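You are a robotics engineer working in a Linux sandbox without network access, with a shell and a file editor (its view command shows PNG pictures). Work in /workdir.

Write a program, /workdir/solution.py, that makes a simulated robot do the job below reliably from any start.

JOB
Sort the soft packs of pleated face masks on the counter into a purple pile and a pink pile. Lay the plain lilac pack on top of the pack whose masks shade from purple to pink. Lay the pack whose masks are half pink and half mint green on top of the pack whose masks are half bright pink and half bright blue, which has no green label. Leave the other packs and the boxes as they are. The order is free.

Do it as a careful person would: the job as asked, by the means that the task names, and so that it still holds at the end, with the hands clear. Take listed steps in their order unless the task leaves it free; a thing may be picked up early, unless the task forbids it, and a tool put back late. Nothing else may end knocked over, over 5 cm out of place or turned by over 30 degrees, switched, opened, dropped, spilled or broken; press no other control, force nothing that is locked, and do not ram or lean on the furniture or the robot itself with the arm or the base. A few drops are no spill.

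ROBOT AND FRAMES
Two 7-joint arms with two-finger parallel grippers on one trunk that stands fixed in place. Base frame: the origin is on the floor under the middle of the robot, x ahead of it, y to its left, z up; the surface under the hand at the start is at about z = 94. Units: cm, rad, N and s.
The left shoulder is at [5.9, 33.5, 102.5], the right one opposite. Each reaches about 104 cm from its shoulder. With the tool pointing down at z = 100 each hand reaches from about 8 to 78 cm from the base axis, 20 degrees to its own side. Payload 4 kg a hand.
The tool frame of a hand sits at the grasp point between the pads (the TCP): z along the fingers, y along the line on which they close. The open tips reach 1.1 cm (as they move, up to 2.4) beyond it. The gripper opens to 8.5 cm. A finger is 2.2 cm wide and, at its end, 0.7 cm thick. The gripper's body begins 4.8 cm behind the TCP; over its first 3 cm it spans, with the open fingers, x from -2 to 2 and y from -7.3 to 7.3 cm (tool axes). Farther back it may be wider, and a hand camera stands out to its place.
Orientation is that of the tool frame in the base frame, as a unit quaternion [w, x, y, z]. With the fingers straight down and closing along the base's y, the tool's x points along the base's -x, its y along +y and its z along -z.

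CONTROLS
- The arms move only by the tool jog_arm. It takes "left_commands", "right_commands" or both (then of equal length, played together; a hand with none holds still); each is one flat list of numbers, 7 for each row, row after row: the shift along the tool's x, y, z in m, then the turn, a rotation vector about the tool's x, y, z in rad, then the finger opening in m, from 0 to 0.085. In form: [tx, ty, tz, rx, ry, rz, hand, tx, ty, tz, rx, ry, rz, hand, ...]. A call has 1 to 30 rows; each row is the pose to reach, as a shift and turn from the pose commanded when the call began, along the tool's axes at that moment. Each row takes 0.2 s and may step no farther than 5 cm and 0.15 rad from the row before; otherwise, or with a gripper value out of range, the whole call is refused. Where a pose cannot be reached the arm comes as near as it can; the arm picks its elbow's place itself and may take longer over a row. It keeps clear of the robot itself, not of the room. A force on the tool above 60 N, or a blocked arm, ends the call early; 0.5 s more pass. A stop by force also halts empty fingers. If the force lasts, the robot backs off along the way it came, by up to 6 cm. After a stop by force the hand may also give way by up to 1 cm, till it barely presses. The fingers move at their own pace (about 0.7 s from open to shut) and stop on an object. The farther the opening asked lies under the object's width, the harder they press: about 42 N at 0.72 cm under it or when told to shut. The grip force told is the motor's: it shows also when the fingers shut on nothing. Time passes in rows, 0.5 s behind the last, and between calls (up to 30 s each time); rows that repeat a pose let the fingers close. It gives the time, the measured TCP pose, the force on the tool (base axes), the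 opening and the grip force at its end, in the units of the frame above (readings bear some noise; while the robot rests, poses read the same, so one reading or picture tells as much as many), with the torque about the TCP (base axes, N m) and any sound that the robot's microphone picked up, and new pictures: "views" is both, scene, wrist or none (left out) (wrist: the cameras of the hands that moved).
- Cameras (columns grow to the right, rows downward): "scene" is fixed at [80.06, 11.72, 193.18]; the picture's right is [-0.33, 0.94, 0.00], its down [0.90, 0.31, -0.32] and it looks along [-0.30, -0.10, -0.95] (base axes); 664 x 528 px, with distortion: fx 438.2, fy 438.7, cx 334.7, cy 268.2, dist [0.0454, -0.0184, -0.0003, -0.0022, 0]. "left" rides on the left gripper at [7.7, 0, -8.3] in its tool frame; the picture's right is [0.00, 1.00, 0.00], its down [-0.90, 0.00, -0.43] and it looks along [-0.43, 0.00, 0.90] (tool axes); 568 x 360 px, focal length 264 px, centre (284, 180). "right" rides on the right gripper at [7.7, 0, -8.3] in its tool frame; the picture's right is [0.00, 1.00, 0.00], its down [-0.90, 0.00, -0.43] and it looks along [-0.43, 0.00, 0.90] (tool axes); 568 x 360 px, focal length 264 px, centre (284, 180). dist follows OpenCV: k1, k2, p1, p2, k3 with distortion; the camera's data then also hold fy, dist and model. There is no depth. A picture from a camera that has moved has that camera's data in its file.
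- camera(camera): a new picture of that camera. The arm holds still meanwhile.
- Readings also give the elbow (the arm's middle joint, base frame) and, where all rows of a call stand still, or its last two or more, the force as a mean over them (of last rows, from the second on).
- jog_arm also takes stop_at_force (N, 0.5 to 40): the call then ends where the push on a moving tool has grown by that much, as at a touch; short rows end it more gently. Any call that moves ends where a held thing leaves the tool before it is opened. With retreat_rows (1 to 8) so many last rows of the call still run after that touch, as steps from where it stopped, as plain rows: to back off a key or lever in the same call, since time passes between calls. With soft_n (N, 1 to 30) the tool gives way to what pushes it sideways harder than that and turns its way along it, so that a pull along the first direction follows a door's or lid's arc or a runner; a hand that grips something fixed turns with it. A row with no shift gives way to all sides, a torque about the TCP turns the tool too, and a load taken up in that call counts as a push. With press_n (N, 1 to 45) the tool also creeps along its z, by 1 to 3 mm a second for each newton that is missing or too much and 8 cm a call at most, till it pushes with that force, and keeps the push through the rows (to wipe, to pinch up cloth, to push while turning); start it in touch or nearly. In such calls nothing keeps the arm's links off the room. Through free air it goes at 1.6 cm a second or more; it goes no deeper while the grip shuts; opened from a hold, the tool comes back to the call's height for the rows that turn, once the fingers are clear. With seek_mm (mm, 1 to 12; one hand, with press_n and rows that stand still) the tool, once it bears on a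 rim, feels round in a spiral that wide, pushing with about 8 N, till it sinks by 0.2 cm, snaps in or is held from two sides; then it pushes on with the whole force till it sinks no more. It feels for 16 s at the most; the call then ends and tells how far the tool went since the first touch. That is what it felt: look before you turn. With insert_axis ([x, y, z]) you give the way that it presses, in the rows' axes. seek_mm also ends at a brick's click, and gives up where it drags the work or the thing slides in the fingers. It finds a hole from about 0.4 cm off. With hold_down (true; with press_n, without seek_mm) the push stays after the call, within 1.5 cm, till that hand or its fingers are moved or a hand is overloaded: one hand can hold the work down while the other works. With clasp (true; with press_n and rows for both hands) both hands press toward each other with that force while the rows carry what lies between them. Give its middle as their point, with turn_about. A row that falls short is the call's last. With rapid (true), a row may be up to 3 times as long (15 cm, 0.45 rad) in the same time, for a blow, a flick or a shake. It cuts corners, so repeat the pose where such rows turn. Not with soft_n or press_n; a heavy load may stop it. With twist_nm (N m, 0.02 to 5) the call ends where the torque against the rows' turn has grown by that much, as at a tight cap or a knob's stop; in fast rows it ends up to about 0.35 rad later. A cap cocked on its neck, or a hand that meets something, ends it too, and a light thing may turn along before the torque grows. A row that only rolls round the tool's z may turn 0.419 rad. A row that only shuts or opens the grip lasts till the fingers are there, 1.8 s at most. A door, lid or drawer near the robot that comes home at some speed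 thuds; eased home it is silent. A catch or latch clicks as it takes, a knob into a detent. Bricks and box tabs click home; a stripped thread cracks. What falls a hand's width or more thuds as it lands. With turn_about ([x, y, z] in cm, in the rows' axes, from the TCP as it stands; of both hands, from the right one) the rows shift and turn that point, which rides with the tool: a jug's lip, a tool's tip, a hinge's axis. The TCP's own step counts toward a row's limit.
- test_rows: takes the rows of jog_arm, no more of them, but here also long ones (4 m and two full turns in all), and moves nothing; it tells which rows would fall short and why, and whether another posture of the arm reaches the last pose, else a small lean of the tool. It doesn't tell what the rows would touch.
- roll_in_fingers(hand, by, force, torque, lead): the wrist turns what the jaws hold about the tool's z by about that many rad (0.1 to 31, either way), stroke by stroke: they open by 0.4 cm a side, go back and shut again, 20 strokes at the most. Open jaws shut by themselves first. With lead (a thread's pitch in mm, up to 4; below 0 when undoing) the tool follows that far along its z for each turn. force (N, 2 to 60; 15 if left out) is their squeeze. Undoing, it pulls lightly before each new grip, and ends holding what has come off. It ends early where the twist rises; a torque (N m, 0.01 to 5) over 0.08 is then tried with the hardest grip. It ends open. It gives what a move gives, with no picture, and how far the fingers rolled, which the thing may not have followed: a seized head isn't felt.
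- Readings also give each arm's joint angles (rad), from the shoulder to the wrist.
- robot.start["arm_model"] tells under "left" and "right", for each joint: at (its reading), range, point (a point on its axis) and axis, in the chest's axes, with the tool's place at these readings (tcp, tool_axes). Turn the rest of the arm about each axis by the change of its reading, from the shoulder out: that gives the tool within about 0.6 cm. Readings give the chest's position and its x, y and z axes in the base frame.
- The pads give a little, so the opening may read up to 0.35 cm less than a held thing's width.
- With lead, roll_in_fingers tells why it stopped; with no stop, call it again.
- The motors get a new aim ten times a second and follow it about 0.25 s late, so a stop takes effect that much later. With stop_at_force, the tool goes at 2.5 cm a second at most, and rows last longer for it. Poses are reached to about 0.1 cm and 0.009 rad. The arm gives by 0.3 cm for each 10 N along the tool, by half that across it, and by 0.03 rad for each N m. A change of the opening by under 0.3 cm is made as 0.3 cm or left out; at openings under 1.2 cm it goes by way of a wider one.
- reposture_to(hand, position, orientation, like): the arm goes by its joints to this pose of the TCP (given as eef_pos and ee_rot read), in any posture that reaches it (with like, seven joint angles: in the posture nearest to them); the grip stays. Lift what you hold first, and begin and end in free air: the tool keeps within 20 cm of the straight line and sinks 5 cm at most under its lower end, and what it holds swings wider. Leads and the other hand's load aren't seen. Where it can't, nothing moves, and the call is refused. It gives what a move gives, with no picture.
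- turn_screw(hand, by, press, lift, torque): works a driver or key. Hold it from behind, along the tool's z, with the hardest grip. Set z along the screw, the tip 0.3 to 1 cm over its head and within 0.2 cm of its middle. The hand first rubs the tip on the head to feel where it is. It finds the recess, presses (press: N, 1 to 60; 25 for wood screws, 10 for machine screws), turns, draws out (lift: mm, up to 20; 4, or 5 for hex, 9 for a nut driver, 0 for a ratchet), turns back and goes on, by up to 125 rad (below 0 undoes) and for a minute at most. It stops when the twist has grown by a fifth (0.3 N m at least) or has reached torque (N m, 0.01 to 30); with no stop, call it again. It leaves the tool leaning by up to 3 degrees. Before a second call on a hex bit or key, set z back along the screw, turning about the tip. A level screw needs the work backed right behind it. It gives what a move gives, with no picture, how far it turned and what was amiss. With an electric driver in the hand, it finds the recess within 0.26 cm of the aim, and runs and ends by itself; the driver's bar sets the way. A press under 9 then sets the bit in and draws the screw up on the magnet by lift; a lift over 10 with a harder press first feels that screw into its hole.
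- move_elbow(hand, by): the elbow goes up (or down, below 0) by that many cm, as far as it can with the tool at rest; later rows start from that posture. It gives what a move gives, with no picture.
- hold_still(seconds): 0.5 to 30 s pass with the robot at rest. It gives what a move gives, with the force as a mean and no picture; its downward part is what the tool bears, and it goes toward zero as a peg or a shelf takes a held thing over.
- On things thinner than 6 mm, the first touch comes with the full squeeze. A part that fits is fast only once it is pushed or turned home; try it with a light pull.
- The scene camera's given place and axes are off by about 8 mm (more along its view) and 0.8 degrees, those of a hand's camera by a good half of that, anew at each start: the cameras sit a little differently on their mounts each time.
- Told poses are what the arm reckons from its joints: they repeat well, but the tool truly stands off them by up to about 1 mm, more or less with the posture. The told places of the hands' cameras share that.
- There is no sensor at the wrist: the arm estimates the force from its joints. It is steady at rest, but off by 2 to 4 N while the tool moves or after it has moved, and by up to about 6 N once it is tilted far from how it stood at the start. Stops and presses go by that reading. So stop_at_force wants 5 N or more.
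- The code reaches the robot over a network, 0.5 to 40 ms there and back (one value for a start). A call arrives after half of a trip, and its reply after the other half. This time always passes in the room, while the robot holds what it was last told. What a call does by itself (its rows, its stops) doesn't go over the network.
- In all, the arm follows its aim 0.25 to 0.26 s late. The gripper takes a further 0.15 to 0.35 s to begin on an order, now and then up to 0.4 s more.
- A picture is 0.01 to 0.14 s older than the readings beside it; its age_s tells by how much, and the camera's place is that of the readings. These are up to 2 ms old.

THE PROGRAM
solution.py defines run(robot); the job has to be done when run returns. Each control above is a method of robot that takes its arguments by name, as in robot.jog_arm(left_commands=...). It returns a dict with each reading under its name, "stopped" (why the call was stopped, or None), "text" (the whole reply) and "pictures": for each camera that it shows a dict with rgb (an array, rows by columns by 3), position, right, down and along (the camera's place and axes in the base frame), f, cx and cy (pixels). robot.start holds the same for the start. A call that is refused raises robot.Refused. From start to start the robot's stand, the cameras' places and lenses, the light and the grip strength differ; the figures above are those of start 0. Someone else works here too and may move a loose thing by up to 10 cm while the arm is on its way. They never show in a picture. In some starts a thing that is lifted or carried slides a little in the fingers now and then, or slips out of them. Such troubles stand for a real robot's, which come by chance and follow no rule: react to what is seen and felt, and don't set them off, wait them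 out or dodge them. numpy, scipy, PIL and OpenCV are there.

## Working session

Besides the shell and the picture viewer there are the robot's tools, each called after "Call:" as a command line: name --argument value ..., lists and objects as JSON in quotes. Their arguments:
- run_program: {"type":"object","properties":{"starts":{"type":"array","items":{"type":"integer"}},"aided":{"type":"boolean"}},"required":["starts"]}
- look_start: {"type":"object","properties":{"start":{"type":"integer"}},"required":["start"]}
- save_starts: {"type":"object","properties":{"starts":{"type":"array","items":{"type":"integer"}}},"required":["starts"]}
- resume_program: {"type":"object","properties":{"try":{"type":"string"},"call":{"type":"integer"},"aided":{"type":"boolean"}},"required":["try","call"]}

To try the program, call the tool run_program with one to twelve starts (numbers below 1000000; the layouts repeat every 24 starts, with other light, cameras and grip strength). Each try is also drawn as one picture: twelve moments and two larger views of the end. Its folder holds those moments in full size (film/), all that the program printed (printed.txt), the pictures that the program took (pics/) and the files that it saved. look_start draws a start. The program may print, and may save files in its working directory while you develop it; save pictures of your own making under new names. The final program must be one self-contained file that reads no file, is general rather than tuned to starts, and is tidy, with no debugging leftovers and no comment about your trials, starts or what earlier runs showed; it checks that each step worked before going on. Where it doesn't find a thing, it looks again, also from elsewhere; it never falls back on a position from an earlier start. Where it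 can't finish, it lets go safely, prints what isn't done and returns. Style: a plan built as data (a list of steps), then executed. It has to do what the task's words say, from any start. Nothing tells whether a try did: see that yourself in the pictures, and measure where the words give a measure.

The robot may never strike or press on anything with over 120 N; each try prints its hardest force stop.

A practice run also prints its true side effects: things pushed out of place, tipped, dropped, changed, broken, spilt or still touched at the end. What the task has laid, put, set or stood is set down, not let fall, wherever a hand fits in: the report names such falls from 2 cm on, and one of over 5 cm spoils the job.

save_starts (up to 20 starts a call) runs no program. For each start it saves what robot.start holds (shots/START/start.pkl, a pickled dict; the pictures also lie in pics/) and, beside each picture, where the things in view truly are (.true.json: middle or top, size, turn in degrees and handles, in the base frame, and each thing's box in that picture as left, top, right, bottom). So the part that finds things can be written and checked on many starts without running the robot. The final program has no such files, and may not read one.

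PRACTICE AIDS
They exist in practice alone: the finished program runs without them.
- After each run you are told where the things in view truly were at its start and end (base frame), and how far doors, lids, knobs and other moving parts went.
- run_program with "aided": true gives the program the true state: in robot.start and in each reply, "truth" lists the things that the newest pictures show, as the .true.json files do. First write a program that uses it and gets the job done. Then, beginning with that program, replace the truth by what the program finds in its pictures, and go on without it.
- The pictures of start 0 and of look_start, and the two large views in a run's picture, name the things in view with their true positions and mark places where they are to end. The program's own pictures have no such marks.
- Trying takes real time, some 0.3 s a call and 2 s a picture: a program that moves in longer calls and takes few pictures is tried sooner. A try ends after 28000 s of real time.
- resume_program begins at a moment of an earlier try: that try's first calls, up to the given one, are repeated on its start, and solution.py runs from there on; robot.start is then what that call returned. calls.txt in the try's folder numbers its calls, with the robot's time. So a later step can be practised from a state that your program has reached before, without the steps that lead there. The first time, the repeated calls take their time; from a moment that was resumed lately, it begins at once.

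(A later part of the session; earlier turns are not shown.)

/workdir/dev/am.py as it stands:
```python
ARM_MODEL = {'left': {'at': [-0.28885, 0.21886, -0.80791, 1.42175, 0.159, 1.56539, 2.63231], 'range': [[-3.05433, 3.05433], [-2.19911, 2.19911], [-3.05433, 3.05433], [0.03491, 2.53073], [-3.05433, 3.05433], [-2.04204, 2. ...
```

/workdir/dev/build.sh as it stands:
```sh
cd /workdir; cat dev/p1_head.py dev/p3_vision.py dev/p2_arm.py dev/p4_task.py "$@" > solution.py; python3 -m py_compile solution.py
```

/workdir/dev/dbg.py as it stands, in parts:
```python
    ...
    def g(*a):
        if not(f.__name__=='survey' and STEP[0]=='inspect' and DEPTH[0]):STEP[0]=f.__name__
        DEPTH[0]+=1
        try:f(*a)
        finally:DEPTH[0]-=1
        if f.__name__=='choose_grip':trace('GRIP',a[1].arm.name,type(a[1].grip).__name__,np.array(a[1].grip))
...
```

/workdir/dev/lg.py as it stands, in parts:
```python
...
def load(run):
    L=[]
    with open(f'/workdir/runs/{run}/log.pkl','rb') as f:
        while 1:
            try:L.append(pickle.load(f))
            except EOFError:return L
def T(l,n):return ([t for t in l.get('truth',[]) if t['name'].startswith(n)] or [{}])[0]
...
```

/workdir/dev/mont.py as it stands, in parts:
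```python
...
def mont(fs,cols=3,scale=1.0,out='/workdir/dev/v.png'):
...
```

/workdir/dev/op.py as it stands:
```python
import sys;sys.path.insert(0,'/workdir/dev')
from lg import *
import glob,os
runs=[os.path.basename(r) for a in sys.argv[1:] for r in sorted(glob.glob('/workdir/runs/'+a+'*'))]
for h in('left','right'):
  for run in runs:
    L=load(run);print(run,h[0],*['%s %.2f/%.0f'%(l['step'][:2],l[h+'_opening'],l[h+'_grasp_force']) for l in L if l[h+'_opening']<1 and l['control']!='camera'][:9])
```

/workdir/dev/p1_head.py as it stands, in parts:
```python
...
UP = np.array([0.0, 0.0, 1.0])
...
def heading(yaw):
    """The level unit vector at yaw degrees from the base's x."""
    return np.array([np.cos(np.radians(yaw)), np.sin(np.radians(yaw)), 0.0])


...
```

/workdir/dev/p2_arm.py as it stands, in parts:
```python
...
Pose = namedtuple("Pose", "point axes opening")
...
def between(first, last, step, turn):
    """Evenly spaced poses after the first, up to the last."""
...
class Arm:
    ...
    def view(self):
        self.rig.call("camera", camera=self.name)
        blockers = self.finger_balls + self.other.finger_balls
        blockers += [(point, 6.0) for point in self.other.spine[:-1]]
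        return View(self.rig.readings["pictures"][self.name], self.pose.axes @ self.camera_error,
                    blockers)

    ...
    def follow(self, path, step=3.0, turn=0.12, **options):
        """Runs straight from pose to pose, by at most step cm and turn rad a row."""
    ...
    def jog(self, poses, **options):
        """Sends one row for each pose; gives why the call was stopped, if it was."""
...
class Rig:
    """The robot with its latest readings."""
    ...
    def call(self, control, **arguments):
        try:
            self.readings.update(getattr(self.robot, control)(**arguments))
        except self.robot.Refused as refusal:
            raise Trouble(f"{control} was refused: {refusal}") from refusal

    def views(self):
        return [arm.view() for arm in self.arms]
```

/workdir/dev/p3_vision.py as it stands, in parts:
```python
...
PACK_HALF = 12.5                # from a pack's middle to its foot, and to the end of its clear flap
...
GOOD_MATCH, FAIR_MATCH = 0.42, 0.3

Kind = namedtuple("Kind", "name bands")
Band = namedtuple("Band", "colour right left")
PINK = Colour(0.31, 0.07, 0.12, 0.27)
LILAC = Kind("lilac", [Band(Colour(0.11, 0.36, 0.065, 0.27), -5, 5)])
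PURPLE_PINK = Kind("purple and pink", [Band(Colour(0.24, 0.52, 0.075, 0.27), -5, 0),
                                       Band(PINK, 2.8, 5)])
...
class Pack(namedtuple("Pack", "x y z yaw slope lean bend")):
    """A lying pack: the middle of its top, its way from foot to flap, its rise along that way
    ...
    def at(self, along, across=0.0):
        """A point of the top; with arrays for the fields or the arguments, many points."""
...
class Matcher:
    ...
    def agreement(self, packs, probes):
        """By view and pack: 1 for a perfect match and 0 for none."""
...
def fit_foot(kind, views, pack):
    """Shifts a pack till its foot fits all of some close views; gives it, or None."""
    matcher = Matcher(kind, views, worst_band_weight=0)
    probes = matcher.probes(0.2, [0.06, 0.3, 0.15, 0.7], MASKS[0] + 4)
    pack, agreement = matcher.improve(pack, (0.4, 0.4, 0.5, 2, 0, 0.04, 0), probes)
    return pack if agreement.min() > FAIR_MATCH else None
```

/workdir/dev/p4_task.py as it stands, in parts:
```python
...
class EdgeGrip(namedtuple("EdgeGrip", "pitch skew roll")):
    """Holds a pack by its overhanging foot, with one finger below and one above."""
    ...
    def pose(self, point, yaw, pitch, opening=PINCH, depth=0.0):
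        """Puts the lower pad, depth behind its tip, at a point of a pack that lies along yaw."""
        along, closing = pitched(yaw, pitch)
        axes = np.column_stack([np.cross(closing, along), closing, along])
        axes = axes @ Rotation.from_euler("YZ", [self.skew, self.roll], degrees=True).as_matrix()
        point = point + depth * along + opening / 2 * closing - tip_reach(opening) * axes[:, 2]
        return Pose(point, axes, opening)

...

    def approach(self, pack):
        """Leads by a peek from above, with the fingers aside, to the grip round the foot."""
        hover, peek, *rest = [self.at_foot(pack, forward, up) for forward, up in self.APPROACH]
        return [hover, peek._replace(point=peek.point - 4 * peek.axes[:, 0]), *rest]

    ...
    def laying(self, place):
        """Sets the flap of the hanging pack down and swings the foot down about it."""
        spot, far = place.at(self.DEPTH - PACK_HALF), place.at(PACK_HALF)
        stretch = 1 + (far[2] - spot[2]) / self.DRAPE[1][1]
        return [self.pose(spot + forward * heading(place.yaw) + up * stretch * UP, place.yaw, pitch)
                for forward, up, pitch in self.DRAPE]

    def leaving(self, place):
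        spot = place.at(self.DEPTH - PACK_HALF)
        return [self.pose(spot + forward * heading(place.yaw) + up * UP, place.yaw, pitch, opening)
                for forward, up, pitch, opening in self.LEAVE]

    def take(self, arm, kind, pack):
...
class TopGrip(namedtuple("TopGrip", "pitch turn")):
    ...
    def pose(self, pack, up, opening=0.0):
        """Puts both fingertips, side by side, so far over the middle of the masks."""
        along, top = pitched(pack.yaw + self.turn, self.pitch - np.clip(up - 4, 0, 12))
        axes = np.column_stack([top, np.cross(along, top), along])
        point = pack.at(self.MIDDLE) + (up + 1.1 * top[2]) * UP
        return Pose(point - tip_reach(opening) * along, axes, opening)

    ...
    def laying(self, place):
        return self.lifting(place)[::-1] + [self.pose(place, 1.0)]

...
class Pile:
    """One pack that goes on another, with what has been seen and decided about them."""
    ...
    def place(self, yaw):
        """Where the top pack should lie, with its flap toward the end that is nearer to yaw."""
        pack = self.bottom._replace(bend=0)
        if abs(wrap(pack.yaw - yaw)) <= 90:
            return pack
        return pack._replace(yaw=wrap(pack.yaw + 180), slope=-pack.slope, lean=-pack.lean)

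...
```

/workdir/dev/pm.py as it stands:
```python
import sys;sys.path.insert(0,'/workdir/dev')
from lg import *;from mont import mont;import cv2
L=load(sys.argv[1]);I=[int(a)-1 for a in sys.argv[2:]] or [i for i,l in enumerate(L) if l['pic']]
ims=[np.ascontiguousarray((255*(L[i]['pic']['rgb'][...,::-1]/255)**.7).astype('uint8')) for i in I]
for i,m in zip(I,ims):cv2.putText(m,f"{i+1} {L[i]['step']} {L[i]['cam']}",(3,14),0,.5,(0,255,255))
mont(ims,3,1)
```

```bash
cd /workdir && python3 - <<'E'
p='/workdir/dev/p3_vision.py';s=open(p).read()
s=s.replace('''Kind = namedtuple("Kind", "name bands")
''','''Kind = namedtuple("Kind", "name bands rim", defaults=[0.0])     # rim: colour that shows round the edge
''')
s=s.replace('''0.065, 0.27), -5, 5)])''','''0.065, 0.27), -5, 5)], rim=0.5)''')
s=s.replace('''    return pack if agreement.min() > FAIR_MATCH else None''','''    return Pack(*pack.at(kind.rim), *pack[3:]) if agreement.min() > FAIR_MATCH else None''')
open(p,'w').write(s)
p='/workdir/dev/p4_task.py';s=open(p).read()
s=s.replace('''        return [self.pose(spot + forward * heading(place.yaw) + up * stretch * UP, place.yaw, pitch)
                for forward, up, pitch in self.DRAPE]

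    def leaving(self, place):
        spot = place.at(self.DEPTH - PACK_HALF)
        return [self.pose(spot + forward * heading(place.yaw) + up * UP, place.yaw, pitch, opening)
                for forward, up, pitch, opening in self.LEAVE]
''','''        return [self.over(place, forward, up * stretch, pitch) for forward, up, pitch in self.DRAPE]

    def leaving(self, place):
        return [self.over(place, *row) for row in self.LEAVE]
''')
s=s.replace('''    def approach(self, pack):
        """Leads''','''    def over(self, place, forward, up, pitch, opening=PINCH):
        """A pose over the spot where the pack is let go, leaning sideways as the place does."""
        spot, ahead = place.at(self.DEPTH - PACK_HALF), heading(place.yaw)
        lean = Rotation.from_rotvec(LEAN * np.clip(place.lean, -0.2, 0.2) * ahead).as_matrix()
        point, axes, _ = self.pose(forward * ahead + up * UP, place.yaw, pitch, opening)
        return Pose(spot + lean @ point, lean @ axes, opening)

    def approach(self, pack):
        """Leads''')
open(p,'w').write(s)
E
cat > dev/xa.py <<'E'
LEAN=1.0
def lay(rig,pile):
    STEP[0]='lay'
    for i in range(3):
        w=pile.grip.laying(pile.aim);pile.arm.follow(w,step=1.2,turn=.07);rig.views()
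        if i<2:pile.arm.follow(w[::-1],step=1.5)
def run(robot):
    rig=Rig(robot);p=Pile(LILAC,PURPLE_PINK)
    globals()['lies_loose']=lambda p:False
    for a in(survey,choose_grip,take,lift,carry,lay,let_go):a(rig,p)
    rig.views()
E
sh dev/build.sh dev/dbg.py dev/xa.py
```

```text
(no output)
```

Call:
run_program --starts '[29,30,31,32,34,35]' --aided true

```text
start 29: the program ran to its end; ended at 74 s after 36 calls; force stops 0; side effects: none; picture: runs/030_start29/film.png
truly, at the start (base frame, cm): lilac mask pack middle [35.0, 17.0, 101.3], turned -90.0 degrees; purple and pink mask pack middle [66.6, -9.8, 96.2], turned 23.0 degrees; pink and green mask pack middle [35.1, -11.0, 100.5], turned -90.0 degrees; pink and blue mask pack middle [73.2, 16.3, 96.0], turned 101.0 degrees; soap box middle [40.5, 17.0, 99.1], turned -90.0 degrees; pink sweets box middle [33.5, -11.0, 96.7], turned 0.0 degrees; soap box middle [40.5, 17.0, 95.7], turned -90.0 degrees; soap box middle [33.5, 17.0, 95.7], turned -90.0 degrees; kitchen scale tare button middle [40.9, 37.5, 95.9], slid to -0.0 (shut 0.0, open 0.2); green-label mask pack middle [67.0, -2.1, 95.5], turned 6.0 degrees; kitchen scale middle [49.5, 43.0, 94.9], turned -90.0 degrees; green-label mask pack middle [69.4, 27.8, 95.2], turned 95.0 degrees; kids mask pack middle [78.2, -11.2, 96.4], turned 128.0 degrees; white mask pack middle [80.8, 1.5, 95.3], turned -167.0 degrees
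truly, at the end (base frame, cm): lilac mask pack middle [66.1, -9.5, 97.3]; purple and pink mask pack middle [66.3, -9.8, 96.1], turned 24.0 degrees; pink and green mask pack middle [35.1, -11.0, 100.5], turned -90.0 degrees; pink and blue mask pack middle [73.1, 16.4, 96.0], turned 101.0 degrees; green-label mask pack middle [67.0, -2.0, 95.5], turned 6.0 degrees; soap box middle [40.5, 17.0, 99.1], turned -90.0 degrees; soap box middle [40.5, 17.0, 95.7], turned -90.0 degrees; soap box middle [33.5, 17.0, 99.1], turned -90.0 degrees; white mask pack middle [80.7, 1.5, 95.3], turned -167.0 degrees; soap box middle [33.5, 17.0, 95.7], turned -90.0 degrees; berry chew bar middle [35.5, -11.0, 95.2], turned 0.0 degrees; green-label mask pack middle [69.3, 27.9, 95.2], turned 95.0 degrees; kids mask pack middle [78.2, -11.2, 96.5], turned 128.0 degrees; pink sweets box middle [33.5, -11.0, 96.7], turned 0.0 degrees; berry chew bar middle [33.0, -11.0, 95.2], turned -1.0 degrees; white mask pack middle [82.1, 18.7, 95.8], turned -170.0 degrees
truly, parts that move: kitchen scale tare button slides from 0 (shut) to 2 (open) mm: -0 at the start, -0 to -0 on the way, -0 at the end

start 30: the program ran to its end; ended at 73 s after 36 calls; force stops 0; side effects: none; picture: runs/030_start30/film.png
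truly, at the start (base frame, cm): lilac mask pack middle [45.0, 17.0, 101.3], turned -90.0 degrees; purple and pink mask pack middle [76.6, -9.8, 96.2], turned 23.0 degrees; pink and green mask pack middle [45.1, -11.0, 100.5], turned -90.0 degrees; pink and blue mask pack middle [83.2, 16.3, 96.0], turned 101.0 degrees; pink sweets box middle [43.5, -11.0, 96.7], turned 0.0 degrees; berry chew bar middle [45.5, -11.0, 95.2], turned 0.0 degrees; berry chew bar middle [48.0, -11.0, 95.2], turned 1.0 degrees; soap box middle [50.5, 17.0, 99.1], turned -90.0 degrees; soap box middle [50.5, 17.0, 95.7], turned -90.0 degrees; kitchen scale tare button middle [50.9, 37.5, 95.9], slid to -0.0 (shut 0.0, open 0.2); kitchen scale middle [59.5, 43.0, 94.9], turned -90.0 degrees; green-label mask pack middle [77.0, -2.0, 95.5], turned 6.0 degrees
truly, at the end (base frame, cm): lilac mask pack middle [72.3, -10.8, 96.4]; purple and pink mask pack middle [76.5, -9.8, 96.2], turned 23.0 degrees; pink and green mask pack middle [45.1, -11.0, 100.5], turned -90.0 degrees; pink and blue mask pack middle [83.1, 16.4, 96.0], turned 101.0 degrees; green-label mask pack middle [77.0, -2.0, 95.5], turned 6.0 degrees; soap box middle [50.5, 17.0, 99.1], turned -90.0 degrees; soap box middle [50.5, 17.0, 95.7], turned -90.0 degrees; soap box middle [43.5, 17.0, 99.1], turned -90.0 degrees; berry chew bar middle [48.0, -11.0, 95.2], turned 1.0 degrees; berry chew bar middle [45.5, -11.0, 95.2], turned 0.0 degrees; soap box middle [43.5, 17.0, 95.7], turned -90.0 degrees; pink sweets box middle [43.5, -11.0, 96.7], turned 0.0 degrees; white mask pack middle [90.7, 1.5, 95.3], turned -167.0 degrees; kids mask pack middle [88.2, -11.2, 96.4], turned 128.0 degrees; green-label mask pack middle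 [79.3, 27.9, 95.2], turned 95.0 degrees; white mask pack middle [92.1, 18.7, 95.8], turned -170.0 degrees
truly, parts that move: kitchen scale tare button slides from 0 (shut) to 2 (open) mm: -0 at the start, -0 to -0 on the way, -0 at the end

start 31: the program ran to its end; ended at 72 s after 34 calls; force stops 0; side effects: none; picture: runs/030_start31/film.png
truly, at the start (base frame, cm): lilac mask pack middle [40.0, 17.0, 101.3], turned -90.0 degrees; purple and pink mask pack middle [71.6, -9.8, 96.2], turned 23.0 degrees; pink and green mask pack middle [40.1, -11.0, 100.5], turned -90.0 degrees; pink and blue mask pack middle [78.2, 16.3, 96.0], turned 101.0 degrees; soap box middle [38.5, 17.0, 99.1], turned -90.0 degrees; soap box middle [45.5, 17.0, 99.1], turned -90.0 degrees; pink sweets box middle [38.5, -11.0, 96.7], turned 0.0 degrees; soap box middle [38.5, 17.0, 95.7], turned -90.0 degrees; berry chew bar middle [40.5, -11.0, 95.2], turned 0.0 degrees; berry chew bar middle [43.0, -11.0, 95.2], turned 1.0 degrees; soap box middle [45.5, 17.0, 95.7], turned -90.0 degrees; kitchen scale tare button middle [45.9, 37.5, 95.9], slid to -0.0 (shut 0.0, open 0.2); kitchen scale middle [54.5, 43.0, 94.9], turned -90.0 degrees
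truly, at the end (base frame, cm): lilac mask pack middle [69.2, -9.6, 97.6]; purple and pink mask pack middle [71.4, -9.8, 96.1], turned 23.0 degrees; pink and green mask pack middle [40.1, -11.0, 100.5], turned -90.0 degrees; pink and blue mask pack middle [78.1, 16.5, 96.0], turned 101.0 degrees; green-label mask pack middle [72.0, -2.0, 95.4], turned 6.0 degrees; soap box middle [45.5, 17.0, 99.1], turned -90.0 degrees; soap box middle [45.5, 17.0, 95.7], turned -90.0 degrees; soap box middle [38.5, 17.0, 99.1], turned -90.0 degrees; soap box middle [38.5, 17.0, 95.7], turned -90.0 degrees; berry chew bar middle [40.5, -11.0, 95.2], turned 0.0 degrees; pink sweets box middle [38.5, -11.0, 96.7], turned 0.0 degrees; white mask pack middle [85.7, 1.5, 95.3], turned -167.0 degrees; berry chew bar middle [38.0, -11.0, 95.2], turned -1.0 degrees; kids mask pack middle [83.2, -11.3, 96.4], turned 128.0 degrees; green-label mask pack middle [74.3, 27.9, 95.2], turned 95.0 degrees; white mask pack middle [87.1, 18.7, 95.8], turned -170.0 degrees
truly, parts that move: kitchen scale tare button slides from 0 (shut) to 2 (open) mm: -0 at the start, -0 to -0 on the way, -0 at the end

start 32: the program ran to its end; ended at 73 s after 35 calls; force stops 0; side effects: none; picture: runs/030_start32/film.png
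truly, at the start (base frame, cm): lilac mask pack middle [40.0, 22.0, 101.3], turned -90.0 degrees; purple and pink mask pack middle [71.6, -4.8, 96.2], turned 23.0 degrees; pink and green mask pack middle [40.1, -6.0, 100.5], turned -90.0 degrees; pink and blue mask pack middle [78.2, 21.3, 96.0], turned 101.0 degrees; berry chew bar middle [43.0, -6.0, 95.2], turned 1.0 degrees; pink sweets box middle [38.5, -6.0, 96.7], turned 0.0 degrees; berry chew bar middle [40.5, -6.0, 95.2], turned 0.0 degrees; berry chew bar middle [38.0, -6.0, 95.2], turned -1.0 degrees; soap box middle [45.5, 22.0, 99.1], turned -90.0 degrees; soap box middle [38.5, 22.0, 95.7], turned -90.0 degrees; soap box middle [45.5, 22.0, 95.7], turned -90.0 degrees; kitchen scale tare button middle [45.9, 42.5, 95.9], slid to -0.0 (shut 0.0, open 0.2); green-label mask pack middle [72.0, 2.9, 95.5], turned 6.0 degrees; kitchen scale middle [54.5, 48.0, 94.9], turned -90.0 degrees; kids mask pack middle [83.2, -6.2, 96.4], turned 128.0 degrees; green-label mask pack middle [74.4, 32.8, 95.2], turned 95.0 degrees
truly, at the end (base frame, cm): lilac mask pack middle [38.6, 21.9, 99.7]; purple and pink mask pack middle [71.6, -4.8, 96.2], turned 23.0 degrees; pink and green mask pack middle [40.1, -6.0, 100.5], turned -90.0 degrees; pink and blue mask pack middle [78.2, 21.3, 96.0], turned 101.0 degrees; green-label mask pack middle [72.0, 2.9, 95.5], turned 6.0 degrees; soap box middle [45.7, 22.0, 99.1], turned -90.0 degrees; soap box middle [45.5, 22.0, 95.7], turned -90.0 degrees; soap box middle [39.5, 22.0, 99.1], turned -90.0 degrees; white mask pack middle [85.8, 6.5, 95.3], turned -167.0 degrees; berry chew bar middle [40.5, -6.0, 95.2], turned 0.0 degrees; soap box middle [38.6, 22.0,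 95.7], turned -90.0 degrees; pink sweets box middle [38.5, -6.0, 96.7], turned 0.0 degrees; kids mask pack middle [83.2, -6.2, 96.4], turned 128.0 degrees; green-label mask pack middle [74.4, 32.8, 95.2], turned 95.0 degrees; white mask pack middle [87.1, 23.7, 95.8], turned -170.0 degrees; kitchen scale tare button middle [45.9, 42.5, 95.9], slid to -0.0 (shut 0.0, open 0.2)
truly, parts that move: kitchen scale tare button slides from 0 (shut) to 2 (open) mm: -0 at the start, -0 to -0 on the way, -0 at the end

start 34: the program ran to its end; ended at 84 s after 35 calls; force stops 0; side effects: lilac mask pack was let fall 4 cm into its place; picture: runs/030_start34/film.png
truly, at the start (base frame, cm): lilac mask pack middle [45.0, 17.0, 101.3], turned -90.0 degrees; purple and pink mask pack middle [76.6, -9.8, 96.2], turned 23.0 degrees; pink and green mask pack middle [45.1, -11.0, 100.5], turned -90.0 degrees; pink and blue mask pack middle [83.2, 16.3, 96.0], turned 101.0 degrees; pink sweets box middle [43.5, -11.0, 96.7], turned 0.0 degrees; berry chew bar middle [43.0, -11.0, 95.2], turned -1.0 degrees; berry chew bar middle [45.5, -11.0, 95.2], turned 0.0 degrees; kitchen scale tare button middle [50.9, 37.5, 95.9], slid to -0.0 (shut 0.0, open 0.2); soap box middle [43.5, 17.0, 99.1], turned -90.0 degrees; soap box middle [43.5, 17.0, 95.7], turned -90.0 degrees; soap box middle [50.5, 17.0, 99.1], turned -90.0 degrees; kitchen scale middle [59.5, 43.0, 94.9], turned -90.0 degrees; soap box middle [50.5, 17.0, 95.7], turned -90.0 degrees
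truly, at the end (base frame, cm): lilac mask pack middle [65.9, -1.8, 95.5]; purple and pink mask pack middle [76.1, -9.9, 96.2], turned 23.0 degrees; pink and green mask pack middle [45.1, -11.0, 100.5], turned -90.0 degrees; pink and blue mask pack middle [83.1, 16.4, 96.0], turned 101.0 degrees; green-label mask pack middle [77.0, -2.0, 95.5], turned 6.0 degrees; soap box middle [50.5, 17.0, 99.1], turned -90.0 degrees; soap box middle [50.5, 17.0, 95.7], turned -90.0 degrees; soap box middle [43.5, 17.0, 99.1], turned -90.0 degrees; soap box middle [43.5, 17.0, 95.7], turned -90.0 degrees; berry chew bar middle [45.5, -11.0, 95.2], turned 0.0 degrees; white mask pack middle [90.7, 1.5, 95.3], turned -167.0 degrees; pink sweets box middle [43.5, -11.0, 96.7], turned 0.0 degrees; berry chew bar middle [43.0, -11.0, 95.2], turned -1.0 degrees; green-label mask pack middle [79.3, 27.9, 95.2], turned 95.0 degrees; kids mask pack middle [88.2, -11.3, 96.5], turned 127.0 degrees; white mask pack middle [92.1, 18.7, 95.8], turned -170.0 degrees
truly, parts that move: kitchen scale tare button slides from 0 (shut) to 2 (open) mm: -0 at the start, -0 to -0 on the way, -0 at the end

start 35: the program ran to its end; ended at 71 s after 35 calls; force stops 0; side effects: none; picture: runs/030_start35/film.png
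truly, at the start (base frame, cm): lilac mask pack middle [40.0, 17.0, 101.3], turned -90.0 degrees; purple and pink mask pack middle [71.6, -9.8, 96.2], turned 23.0 degrees; pink and green mask pack middle [40.1, -11.0, 100.5], turned -90.0 degrees; pink and blue mask pack middle [78.2, 16.3, 96.0], turned 101.0 degrees; soap box middle [38.5, 17.0, 99.1], turned -90.0 degrees; soap box middle [45.5, 17.0, 99.1], turned -90.0 degrees; soap box middle [38.5, 17.0, 95.7], turned -90.0 degrees; soap box middle [45.5, 17.0, 95.7], turned -90.0 degrees; pink sweets box middle [38.5, -11.0, 96.7], turned 0.0 degrees; berry chew bar middle [38.0, -11.0, 95.2], turned -1.0 degrees; berry chew bar middle [40.5, -11.0, 95.2], turned 0.0 degrees; kitchen scale tare button middle [45.9, 37.5, 95.9], slid to -0.0 (shut 0.0, open 0.2); berry chew bar middle [43.0, -11.0, 95.2], turned 1.0 degrees; kitchen scale middle [54.5, 43.0, 94.9], turned -90.0 degrees; green-label mask pack middle [74.4, 27.8, 95.2], turned 95.0 degrees; green-label mask pack middle [72.0, -2.1, 95.5], turned 6.0 degrees
truly, at the end (base frame, cm): lilac mask pack middle [68.6, -10.0, 97.2]; purple and pink mask pack middle [71.5, -9.8, 96.2], turned 23.0 degrees; pink and green mask pack middle [40.1, -11.0, 100.5], turned -90.0 degrees; pink and blue mask pack middle [78.1, 16.5, 96.0], turned 101.0 degrees; green-label mask pack middle [72.0, -2.0, 95.5], turned 6.0 degrees; soap box middle [45.5, 17.0, 99.1], turned -90.0 degrees; soap box middle [45.5, 17.0, 95.7], turned -90.0 degrees; soap box middle [38.5, 17.0, 99.1], turned -90.0 degrees; soap box middle [38.5, 17.0, 95.7], turned -90.0 degrees; berry chew bar middle [40.5, -11.0, 95.2], turned 0.0 degrees; pink sweets box middle [38.5, -11.0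, 96.7], turned 0.0 degrees; white mask pack middle [85.7, 1.5, 95.3], turned -167.0 degrees; berry chew bar middle [38.0, -11.0, 95.2], turned -1.0 degrees; kids mask pack middle [83.2, -11.3, 96.4], turned 128.0 degrees; green-label mask pack middle [74.3, 27.9, 95.2], turned 95.0 degrees; white mask pack middle [87.1, 18.7, 95.8], turned -170.0 degrees
truly, parts that move: kitchen scale tare button slides from 0 (shut) to 2 (open) mm: -0 at the start, -0 to -0 on the way, -0 at the end
```

```bash
cd /workdir && python3 dev/ly.py 030 | grep " l "; python3 dev/op.py 030 | grep " l "
```

```text
030_start29 l [ 50   0 180] | d 3.9 p -2 | lay d 3.9 p 3 e -0.9 0.2 3 | lay d 3.9 p 4 e -0.7 0.3 4 | lay d 3.6 p 3 e -0.5 0.2 3
030_start30 l [ 35  10 180] | d 3.9 p -10 | lay d 3.9 p -13 e -0.5 -1.4 1 | lay d 3.5 p -21 e -0.4 -2.5 -7 | lay d 3.2 p -28 e -0.4 -3.3 -13
030_start31 l [ 35  10 180] | d 3.2 p -14 | lay d 3.0 p -14 e -0.4 -1.5 -3 | lay d 3.0 p -15 e -0.4 -1.5 -4 | lay d 2.9 p -17 e -0.3 -1.7 -5
030_start32 l [ 50  10 180] | d -8.7 p -12 | lay d 22.6 p 50 e -37.6 -19.9 65 | lay d 22.6 p 50 e -37.6 -19.9 65 | lay d 22.8 p 50 e -37.6 -19.9 65
030_start34 l [35 10  0] | d 3.9 p 7 | lay d 3.5 p 12 e -0.6 -0.8 -0 | lay d 3.5 p 16 e -1.1 -1.5 -6 | lay d 3.3 p 22 e -1.2 -2.6 -13
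030_start35 l [ 35  10 180] | d 3.5 p -12 | lay d 3.2 p -13 e -0.8 -1.3 -1 | lay d 3.1 p -16 e -0.8 -1.8 -5 | lay d 2.9 p -20 e -0.8 -2.5 -9
030_start29 l ta 0.20/12 li 0.16/13 ca 0.16/12 la 0.16/13 la 0.16/11 la 0.16/12 la 0.16/12 la 0.16/12
030_start30 l ta 0.19/12 li 0.15/11 ca 0.15/11 la 0.15/12 la 0.15/11 la 0.15/11 la 0.15/11 la 0.15/12
030_start31 l ta 0.48/2 li 0.44/1 ca 0.44/1 la 0.44/0 la 0.44/1 la 0.44/1 la 0.44/1 la 0.44/1
030_start32 l ta 0.57/0 li 0.57/0 ca 0.57/0 la 0.57/0 la 0.57/0 la 0.57/0 la 0.57/0 la 0.57/0
030_start34 l ta 0.36/0 li 0.40/0 ca 0.40/0 la 0.36/0 la 0.40/0 la 0.36/0 la 0.40/0 la 0.36/0
030_start35 l ta 0.48/2 li 0.40/1 ca 0.40/1 la 0.40/0 la 0.40/1 la 0.40/1 la 0.40/1 la 0.40/1
```

```bash
cd /workdir && cut -c1-170 runs/030_start32/trace.txt | sed -n 5,18p; python3 dev/lg.py 030_start32 left | sed -n 2,8p | cut -c1-200; python3 dev/lg.py 030_start34 left | tail -5| cut -c1-200; python3 dev/pm.py 030_start32 7 8 10 11 13 20
```

```text
   fit 5 purple and pink [ 71.5  -5.7  96.1 112.7] [ 0.07 -0.19 -0.29  9.    0.85  0.77] foot [ 76.26 -17.11  96.39]
6 choose_grip repo 21.0 left [ 27.2  21.6 119.2] op 8.53 F [2.8, -0.1, 0.1] 
GRIP left EdgeGrip [ 50  10 180]
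   fit 8 lilac [ 40.   22.  101.   -1.9] [ 0.07 -0.03 -0.23  9.    0.75  0.55] foot [ 27.59  22.37 101.06]
9 take jog_ 23.0 left [ 31.8  25.9 108.4] op 6.51 F [1.0, 1.3, 0.5] 
   fit 11 lilac [ 40.3  21.5 101.   -4.9] [ 0.07 -0.03 -0.23  9.    0.48  0.61] foot [ 27.88  22.52 101.06]
12 take jog_ 25.1 left [ 27.5  22.2 101. ] op 6.51 F [0.3, 0.5, 2.2] 
   fit 13 lilac [40.2 22.3 98.8  1.1] [ 0.07  0.02 -0.23  9.    0.34  0.54] foot [27.73 22.08 98.87]
14 take jog_ 26.6 left [31.7 21.8 98.9] op 6.51 F [-0.9, 1.6, 1.7] 
15 take jog_ 30.2 left [ 29.4  21.8 100.3] op 0.57 F [3.0, 0.3, -0.1] 
16 lift jog_ 35.3 left [ 47.1  22.  123.9] op 0.57 F [0.2, 1.6, 0.8] 
17 carry jog_ 39.4 left [ 68.8 -11.2 118.5] op 0.57 F [-1.4, 2.1, 1.1] 
   fit 19 purple and pink [ 71.4  -5.8  96.1 112.5] [ 0.07 -0.19 -0.29  9.    0.07  0.72] foot [ 76.14 -17.21  96.39]
20 lay jog_ 45.2 left [66.2  4.1 99.8] op 0.57 F [0.3, 1.3, 1.4] 
2 survey 7 [ 43.5  44.1 127.5] 8.53 c [ 19.5 -11.  -26.2]
6 choose 21 [ 28.8  22.  117.4] 8.53 c [ 10.9  -2.9 -16.1]
9 take 23 [ 33.3  26.2 106.6] 6.51 c [ 5.5 -5.7 -5.3]
12 take 25 [29.  22.5 99.2] 6.51 c [10.8 -2.5  1.3] flap [23.  -4.7  1.6] foot [ 0.3  5.7 -1.6] [-1.9 -6.5 -1.7] 101.9
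14 take 27 [33.2 22.3 97.1] 6.51 c [ 8.3 -2.6  3.1] flap [19.3 -5.7  2.9] foot [ 1.4  5.6 -2.6] [-1.9 -6.2 -2.5] 102.7
15 take 30 [30.9 22.2 98.5] 0.57 c [ 7.3 -2.3  1.2] flap [18.8 -6.   2.5] foot [-0.9  6.8 -4. ] [-4.6 -5.  -4.2] 102.0
16 lift 35 [ 49.3  22.5 123.1] 0.57 c [-10.5   1.8 -23.4] flap [-20.8   4.3 -28.7] foot [ -0.2  -7.1 -22. ] [  2.6   5.  -22.1] 102.0
27 lay 72 [ 75.  -17.2 117.9] 0.4 c [ 1.8 -0.4 -8.4] flap [  4.2  -0.7 -16.6] foot [-1.   6.2  2.2] [-5.8 -4.9  0.4] 120.3
28 lay 78 [72.6 -1.4 98.8] 0.36 c [ 6.8 -4.9 -0.7] flap [ 14.5 -10.3   0.3] foot [0.6 6.  2.7] [-6.1 -4.4  1.1] 101.7
31 let_go 80 [ 72.5  -2.3 101.9] 4.08 c [ 6.2 -4.9 -3.9] flap [ 14.7 -10.1  -6.4] foot [-0.   6.2  0.4] [-7.1 -3.8 -2. ] 102.5
32 let_go 81 [ 69.9   4.1 100.7] 4.08 c [ 6.1 -6.1 -3.6] flap [ 15.7 -13.7  -5.2] foot [0.6 5.8 0.8] [-7.5 -3.4 -2.1] 101.8
33 let_go 84 [ 66.7   3.5 116.3] 4.08 c [  3.4  -4.2 -20.8] flap [ 12.4 -12.7 -21.3] foot [ -1.2   9.  -19.4] [ -9.8   0.3 -21.9] 97.6Traceback (most recent call last):
  File "/workdir/dev/pm.py", line 4, in <module>
    ims=[np.ascontiguousarray((255*(L[i]['pic']['rgb'][...,::-1]/255)**.7).astype('uint8')) for i in I]
                                    ~~~~~~~~~~~^^^^^^^
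TypeError: 'NoneType' object is not subscriptable
```

View /workdir/dev/v.png

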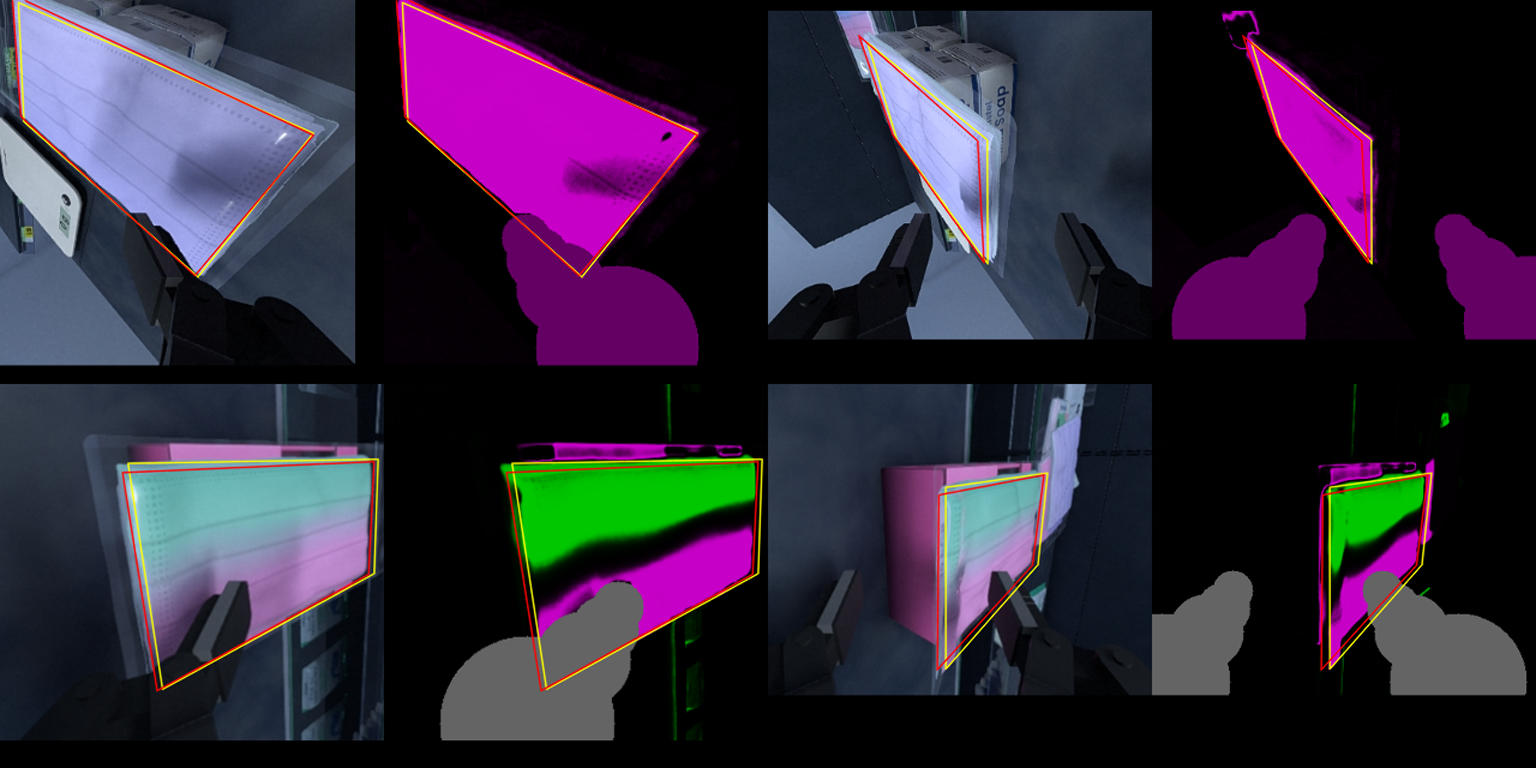

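```bash
cd /workdir && cat > dev/rs.py <<'E'
mount_error=lambda *a:np.zeros(3)
def resume(robot,opening=None):
    robot.start['arm_model']=ARM_MODEL;robot.start['pictures']={'left':0,'right':0}
    rig=Rig(robot)
    for a in rig.arms:
        if a.opening<1:a.opening=.5
    return rig
E
cat > dev/xb.py <<'E'
def run(robot):
    rig=resume(robot);STEP[0]='let_go';a=rig.arms[0];rig.views();rig.call('hold_still',seconds=1) if 0 else 0
E
sh dev/build.sh dev/dbg.py dev/am.py dev/rs.py dev/xb.py; sed -n 28,36p runs/030_start34/calls.txt | cut -c1-100
```

```text
28 77.6 s jog_arm
29 77.6 s camera
30 77.6 s camera
31 80.3 s jog_arm
32 81.2 s jog_arm
33 83.9 s jog_arm
34 84.0 s camera
35 84.0 s camera
```

Call:
resume_program --try "030_start34" --call 32 --aided true

```text
start 34: the program ran to its end; ended at 81 s after 2 calls; force stops 0; side effects: masks lilac is still touched; picture: runs/031_start34/film.png
truly, at the start (base frame, cm): lilac mask pack middle [45.0, 17.0, 101.3], turned -90.0 degrees; purple and pink mask pack middle [76.6, -9.8, 96.2], turned 23.0 degrees; pink and green mask pack middle [45.1, -11.0, 100.5], turned -90.0 degrees; pink and blue mask pack middle [83.2, 16.3, 96.0], turned 101.0 degrees; pink sweets box middle [43.5, -11.0, 96.7], turned 0.0 degrees; berry chew bar middle [43.0, -11.0, 95.2], turned -1.0 degrees; berry chew bar middle [45.5, -11.0, 95.2], turned 0.0 degrees; kitchen scale tare button middle [50.9, 37.5, 95.9], slid to -0.0 (shut 0.0, open 0.2); soap box middle [43.5, 17.0, 99.1], turned -90.0 degrees; soap box middle [43.5, 17.0, 95.7], turned -90.0 degrees; soap box middle [50.5, 17.0, 99.1], turned -90.0 degrees; kitchen scale middle [59.5, 43.0, 94.9], turned -90.0 degrees; soap box middle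 [50.5, 17.0, 95.7], turned -90.0 degrees
truly, at the end (base frame, cm): lilac mask pack middle [68.9, -4.5, 97.1]; purple and pink mask pack middle [76.4, -9.8, 96.2], turned 23.0 degrees; pink and green mask pack middle [45.1, -11.0, 100.5], turned -90.0 degrees; pink and blue mask pack middle [83.1, 16.4, 96.0], turned 101.0 degrees; green-label mask pack middle [77.0, -2.0, 95.5], turned 6.0 degrees; soap box middle [50.5, 17.0, 99.1], turned -90.0 degrees; soap box middle [50.5, 17.0, 95.7], turned -90.0 degrees; white mask pack middle [90.7, 1.5, 95.3], turned -167.0 degrees; green-label mask pack middle [79.3, 27.8, 95.2], turned 95.0 degrees; kids mask pack middle [88.2, -11.3, 96.4], turned 128.0 degrees; soap box middle [43.5, 17.0, 99.1], turned -90.0 degrees; soap box middle [43.5, 17.0, 95.7], turned -90.0 degrees; white mask pack middle [92.1, 18.7, 95.8], turned -170.0 degrees; berry chew bar middle [45.5, -11.0, 95.2], turned 0.0 degrees; pink sweets box middle [43.5, -11.0, 96.7], turned 0.0 degrees; berry chew bar middle [43.0, -11.0, 95.2], turned -1.0 degrees
truly, parts that move: kitchen scale tare button slides from 0 (shut) to 2 (open) mm: -0 at the start, -0 to -0 on the way, -0 at the end
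```

```bash
cd /workdir && python3 - <<'E'
import sys;sys.path.insert(0,'dev')
from lg import *;from mont import mont;import cv2
L=load('031_start34');g=lambda i:np.ascontiguousarray((255*(L[i]['pic']['rgb'][...,::-1]/255)**.6).astype('uint8'))
mont([cv2.resize(g(0)[120:,130:450],None,fx=3,fy=3,interpolation=cv2.INTER_CUBIC),cv2.resize(g(1)[20:140,260:420],None,fx=6,fy=6,interpolation=cv2.INTER_CUBIC)],2,.8);print(T(L[0],'lilac'))
E
```

```text
{'name': 'lilac mask pack', 'centre': [68.9, -4.5, 97.1], 'corners': [[75.0, -16.7, 96.7], [74.8, 7.2, 101.5], [62.6, 7.8, 98.6], [62.8, -16.7, 94.3]], 'top_z': 101.8}
```

View /workdir/dev/v.png

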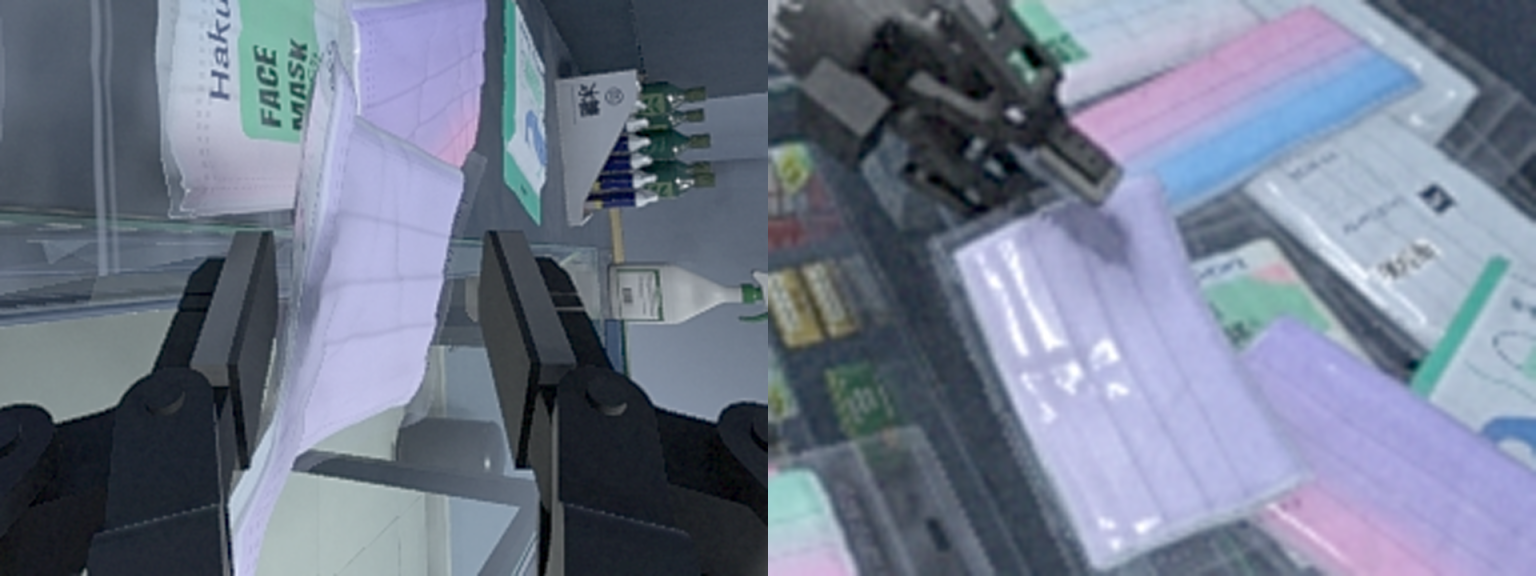

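```bash
cd /workdir && grep "purple" runs/030_start34/trace.txt | tail -1; cat > dev/xb.py <<'E'
LEAN=1.0
def show(rig,tag):
    rig.call('camera',camera='right');t=T(rig,'lilac');k=np.array(t['corners']);a=rig.arms[0];p=a.pose;tip=p.point+2.2*p.axes[:,2];k=k[np.argsort(np.linalg.norm(k-tip,axis=1))];f=k[:2].mean(0)
    print(tag,t['centre'],'depth %.1f'%((tip-f)@p.axes[:,2]),'footz %.1f'%f[2])
def setup(robot):
    rig=resume(robot);STEP[0]='let_go';return rig,rig.arms[0],EdgeGrip(35,10,0),Pack(76.4,-9.8,96.4,113.7-180,-.07,.2,0)
E
cat > dev/xc.py <<'E'
def run(robot):
    rig,a,g,P=setup(robot);o=lambda *r:g.over(P,*r);show(rig,'0')
    a.follow([o(-.3,1.4,38,3)]*4,step=1.5);show(rig,'open')
    a.jog(between(a.pose,o(-1.5,1.4,58,5),1,.07));show(rig,'tilt')
    a.jog(between(a.pose,o(-8,1.8,58,5),4.8,.1));show(rig,'out')
E
sh dev/build.sh dev/dbg.py dev/am.py dev/rs.py dev/xb.py dev/xc.py
```

```text
   fit 19 purple and pink [ 76.4  -9.7  96.4 112.8] [ 0.08 -0.2  -0.27  9.    0.3   0.62] foot [ 81.25 -21.11  96.62]
```

Call:
resume_program --try "030_start34" --call 30 --aided true

```text
start 34: the program ran to its end; ended at 82 s after 7 calls; force stops 0; side effects: masks lilac is still touched; picture: runs/032_start34/film.png
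truly, at the start (base frame, cm): lilac mask pack middle [45.0, 17.0, 101.3], turned -90.0 degrees; purple and pink mask pack middle [76.6, -9.8, 96.2], turned 23.0 degrees; pink and green mask pack middle [45.1, -11.0, 100.5], turned -90.0 degrees; pink and blue mask pack middle [83.2, 16.3, 96.0], turned 101.0 degrees; pink sweets box middle [43.5, -11.0, 96.7], turned 0.0 degrees; berry chew bar middle [43.0, -11.0, 95.2], turned -1.0 degrees; berry chew bar middle [45.5, -11.0, 95.2], turned 0.0 degrees; kitchen scale tare button middle [50.9, 37.5, 95.9], slid to -0.0 (shut 0.0, open 0.2); soap box middle [43.5, 17.0, 99.1], turned -90.0 degrees; soap box middle [43.5, 17.0, 95.7], turned -90.0 degrees; soap box middle [50.5, 17.0, 99.1], turned -90.0 degrees; kitchen scale middle [59.5, 43.0, 94.9], turned -90.0 degrees; soap box middle [50.5, 17.0, 95.7], turned -90.0 degrees
truly, at the end (base frame, cm): lilac mask pack middle [68.6, -4.6, 97.4]; purple and pink mask pack middle [76.4, -9.8, 96.2], turned 23.0 degrees; pink and green mask pack middle [45.1, -11.0, 100.5], turned -90.0 degrees; pink and blue mask pack middle [83.1, 16.4, 96.0], turned 101.0 degrees; green-label mask pack middle [77.0, -2.0, 95.5], turned 6.0 degrees; soap box middle [50.5, 17.0, 99.1], turned -90.0 degrees; white mask pack middle [90.7, 1.5, 95.3], turned -167.0 degrees; soap box middle [50.5, 17.0, 95.7], turned -90.0 degrees; kids mask pack middle [88.2, -11.3, 96.4], turned 128.0 degrees; green-label mask pack middle [79.3, 27.9, 95.2], turned 95.0 degrees; soap box middle [43.5, 17.0, 99.1], turned -90.0 degrees; berry chew bar middle [45.5, -11.0, 95.2], turned 0.0 degrees; soap box middle [43.5, 17.0, 95.7], turned -90.0 degrees; white mask pack middle [92.1, 18.7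, 95.8], turned -170.0 degrees; pink sweets box middle [43.5, -11.0, 96.7], turned 0.0 degrees; berry chew bar middle [43.0, -11.0, 95.2], turned -1.0 degrees
truly, parts that move: kitchen scale tare button slides from 0 (shut) to 2 (open) mm: -0 at the start, -0 to -0 on the way, -0 at the end
0 [73.6, -9.7, 98.1] depth 3.2 footz 100.7
open [73.1, -10.3, 98.0] depth 2.9 footz 100.2
tilt [72.3, -10.0, 97.9] depth 3.2 footz 100.8
out [68.6, -4.6, 97.4] depth 3.2 footz 101.3
```

```bash
cd /workdir && cat > dev/xc.py <<'E'
def run(robot):
    rig,a,g,P=setup(robot);o=lambda *r:g.over(P,*r)
    a.follow([o(0,1.7,36,3)]*4,step=1.5);show(rig,'open');a.view()
    a.jog(between(a.pose,o(.6,5,21,4),1,.07));show(rig,'tilt');a.view()
    a.jog([o(-7,3,24,4)]*2,rapid=True);show(rig,'out');a.view()
E
sh dev/build.sh dev/dbg.py dev/am.py dev/rs.py dev/xb.py dev/xc.py
```

```text
(no output)
```

Call:
resume_program --try "030_start34" --call 30 --aided true

```text
start 34: the program ran to its end; ended at 82 s after 9 calls; force stops 0; side effects: none; picture: runs/033_start34/film.png
truly, at the start (base frame, cm): lilac mask pack middle [45.0, 17.0, 101.3], turned -90.0 degrees; purple and pink mask pack middle [76.6, -9.8, 96.2], turned 23.0 degrees; pink and green mask pack middle [45.1, -11.0, 100.5], turned -90.0 degrees; pink and blue mask pack middle [83.2, 16.3, 96.0], turned 101.0 degrees; pink sweets box middle [43.5, -11.0, 96.7], turned 0.0 degrees; berry chew bar middle [43.0, -11.0, 95.2], turned -1.0 degrees; berry chew bar middle [45.5, -11.0, 95.2], turned 0.0 degrees; kitchen scale tare button middle [50.9, 37.5, 95.9], slid to -0.0 (shut 0.0, open 0.2); soap box middle [43.5, 17.0, 99.1], turned -90.0 degrees; soap box middle [43.5, 17.0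, 95.7], turned -90.0 degrees; soap box middle [50.5, 17.0, 99.1], turned -90.0 degrees; kitchen scale middle [59.5, 43.0, 94.9], turned -90.0 degrees; soap box middle [50.5, 17.0, 95.7], turned -90.0 degrees
truly, at the end (base frame, cm): lilac mask pack middle [70.9, -8.6, 96.4]; purple and pink mask pack middle [76.4, -9.8, 96.2], turned 23.0 degrees; pink and green mask pack middle [45.1, -11.0, 100.5], turned -90.0 degrees; pink and blue mask pack middle [83.1, 16.4, 96.0], turned 101.0 degrees; green-label mask pack middle [77.0, -2.0, 95.5], turned 6.0 degrees; soap box middle [50.5, 17.0, 99.1], turned -90.0 degrees; soap box middle [50.5, 17.0, 95.7], turned -90.0 degrees; white mask pack middle [90.7, 1.5, 95.3], turned -167.0 degrees; green-label mask pack middle [79.3, 27.8, 95.2], turned 95.0 degrees; kids mask pack middle [88.2, -11.3, 96.5], turned 128.0 degrees; soap box middle [43.5, 17.0, 99.1], turned -90.0 degrees; soap box middle [43.5, 17.0, 95.7], turned -90.0 degrees; berry chew bar middle [45.5, -11.0, 95.2], turned 0.0 degrees; white mask pack middle [92.1, 18.7, 95.8], turned -170.0 degrees; pink sweets box middle [43.5, -11.0, 96.7], turned 0.0 degrees; berry chew bar middle [43.0, -11.0, 95.2], turned -1.0 degrees
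truly, parts that move: kitchen scale tare button slides from 0 (shut) to 2 (open) mm: -0 at the start, -0 to -0 on the way, -0 at the end
open [73.1, -10.5, 98.0] depth 2.9 footz 100.3
tilt [72.5, -10.4, 98.7] depth 2.9 footz 103.3
out [70.9, -8.6, 96.4] depth -2.1 footz 95.8
```

```bash
cd /workdir && python3 dev/pm.py 033_start34 3 6 9
```

```text
(no output)
```

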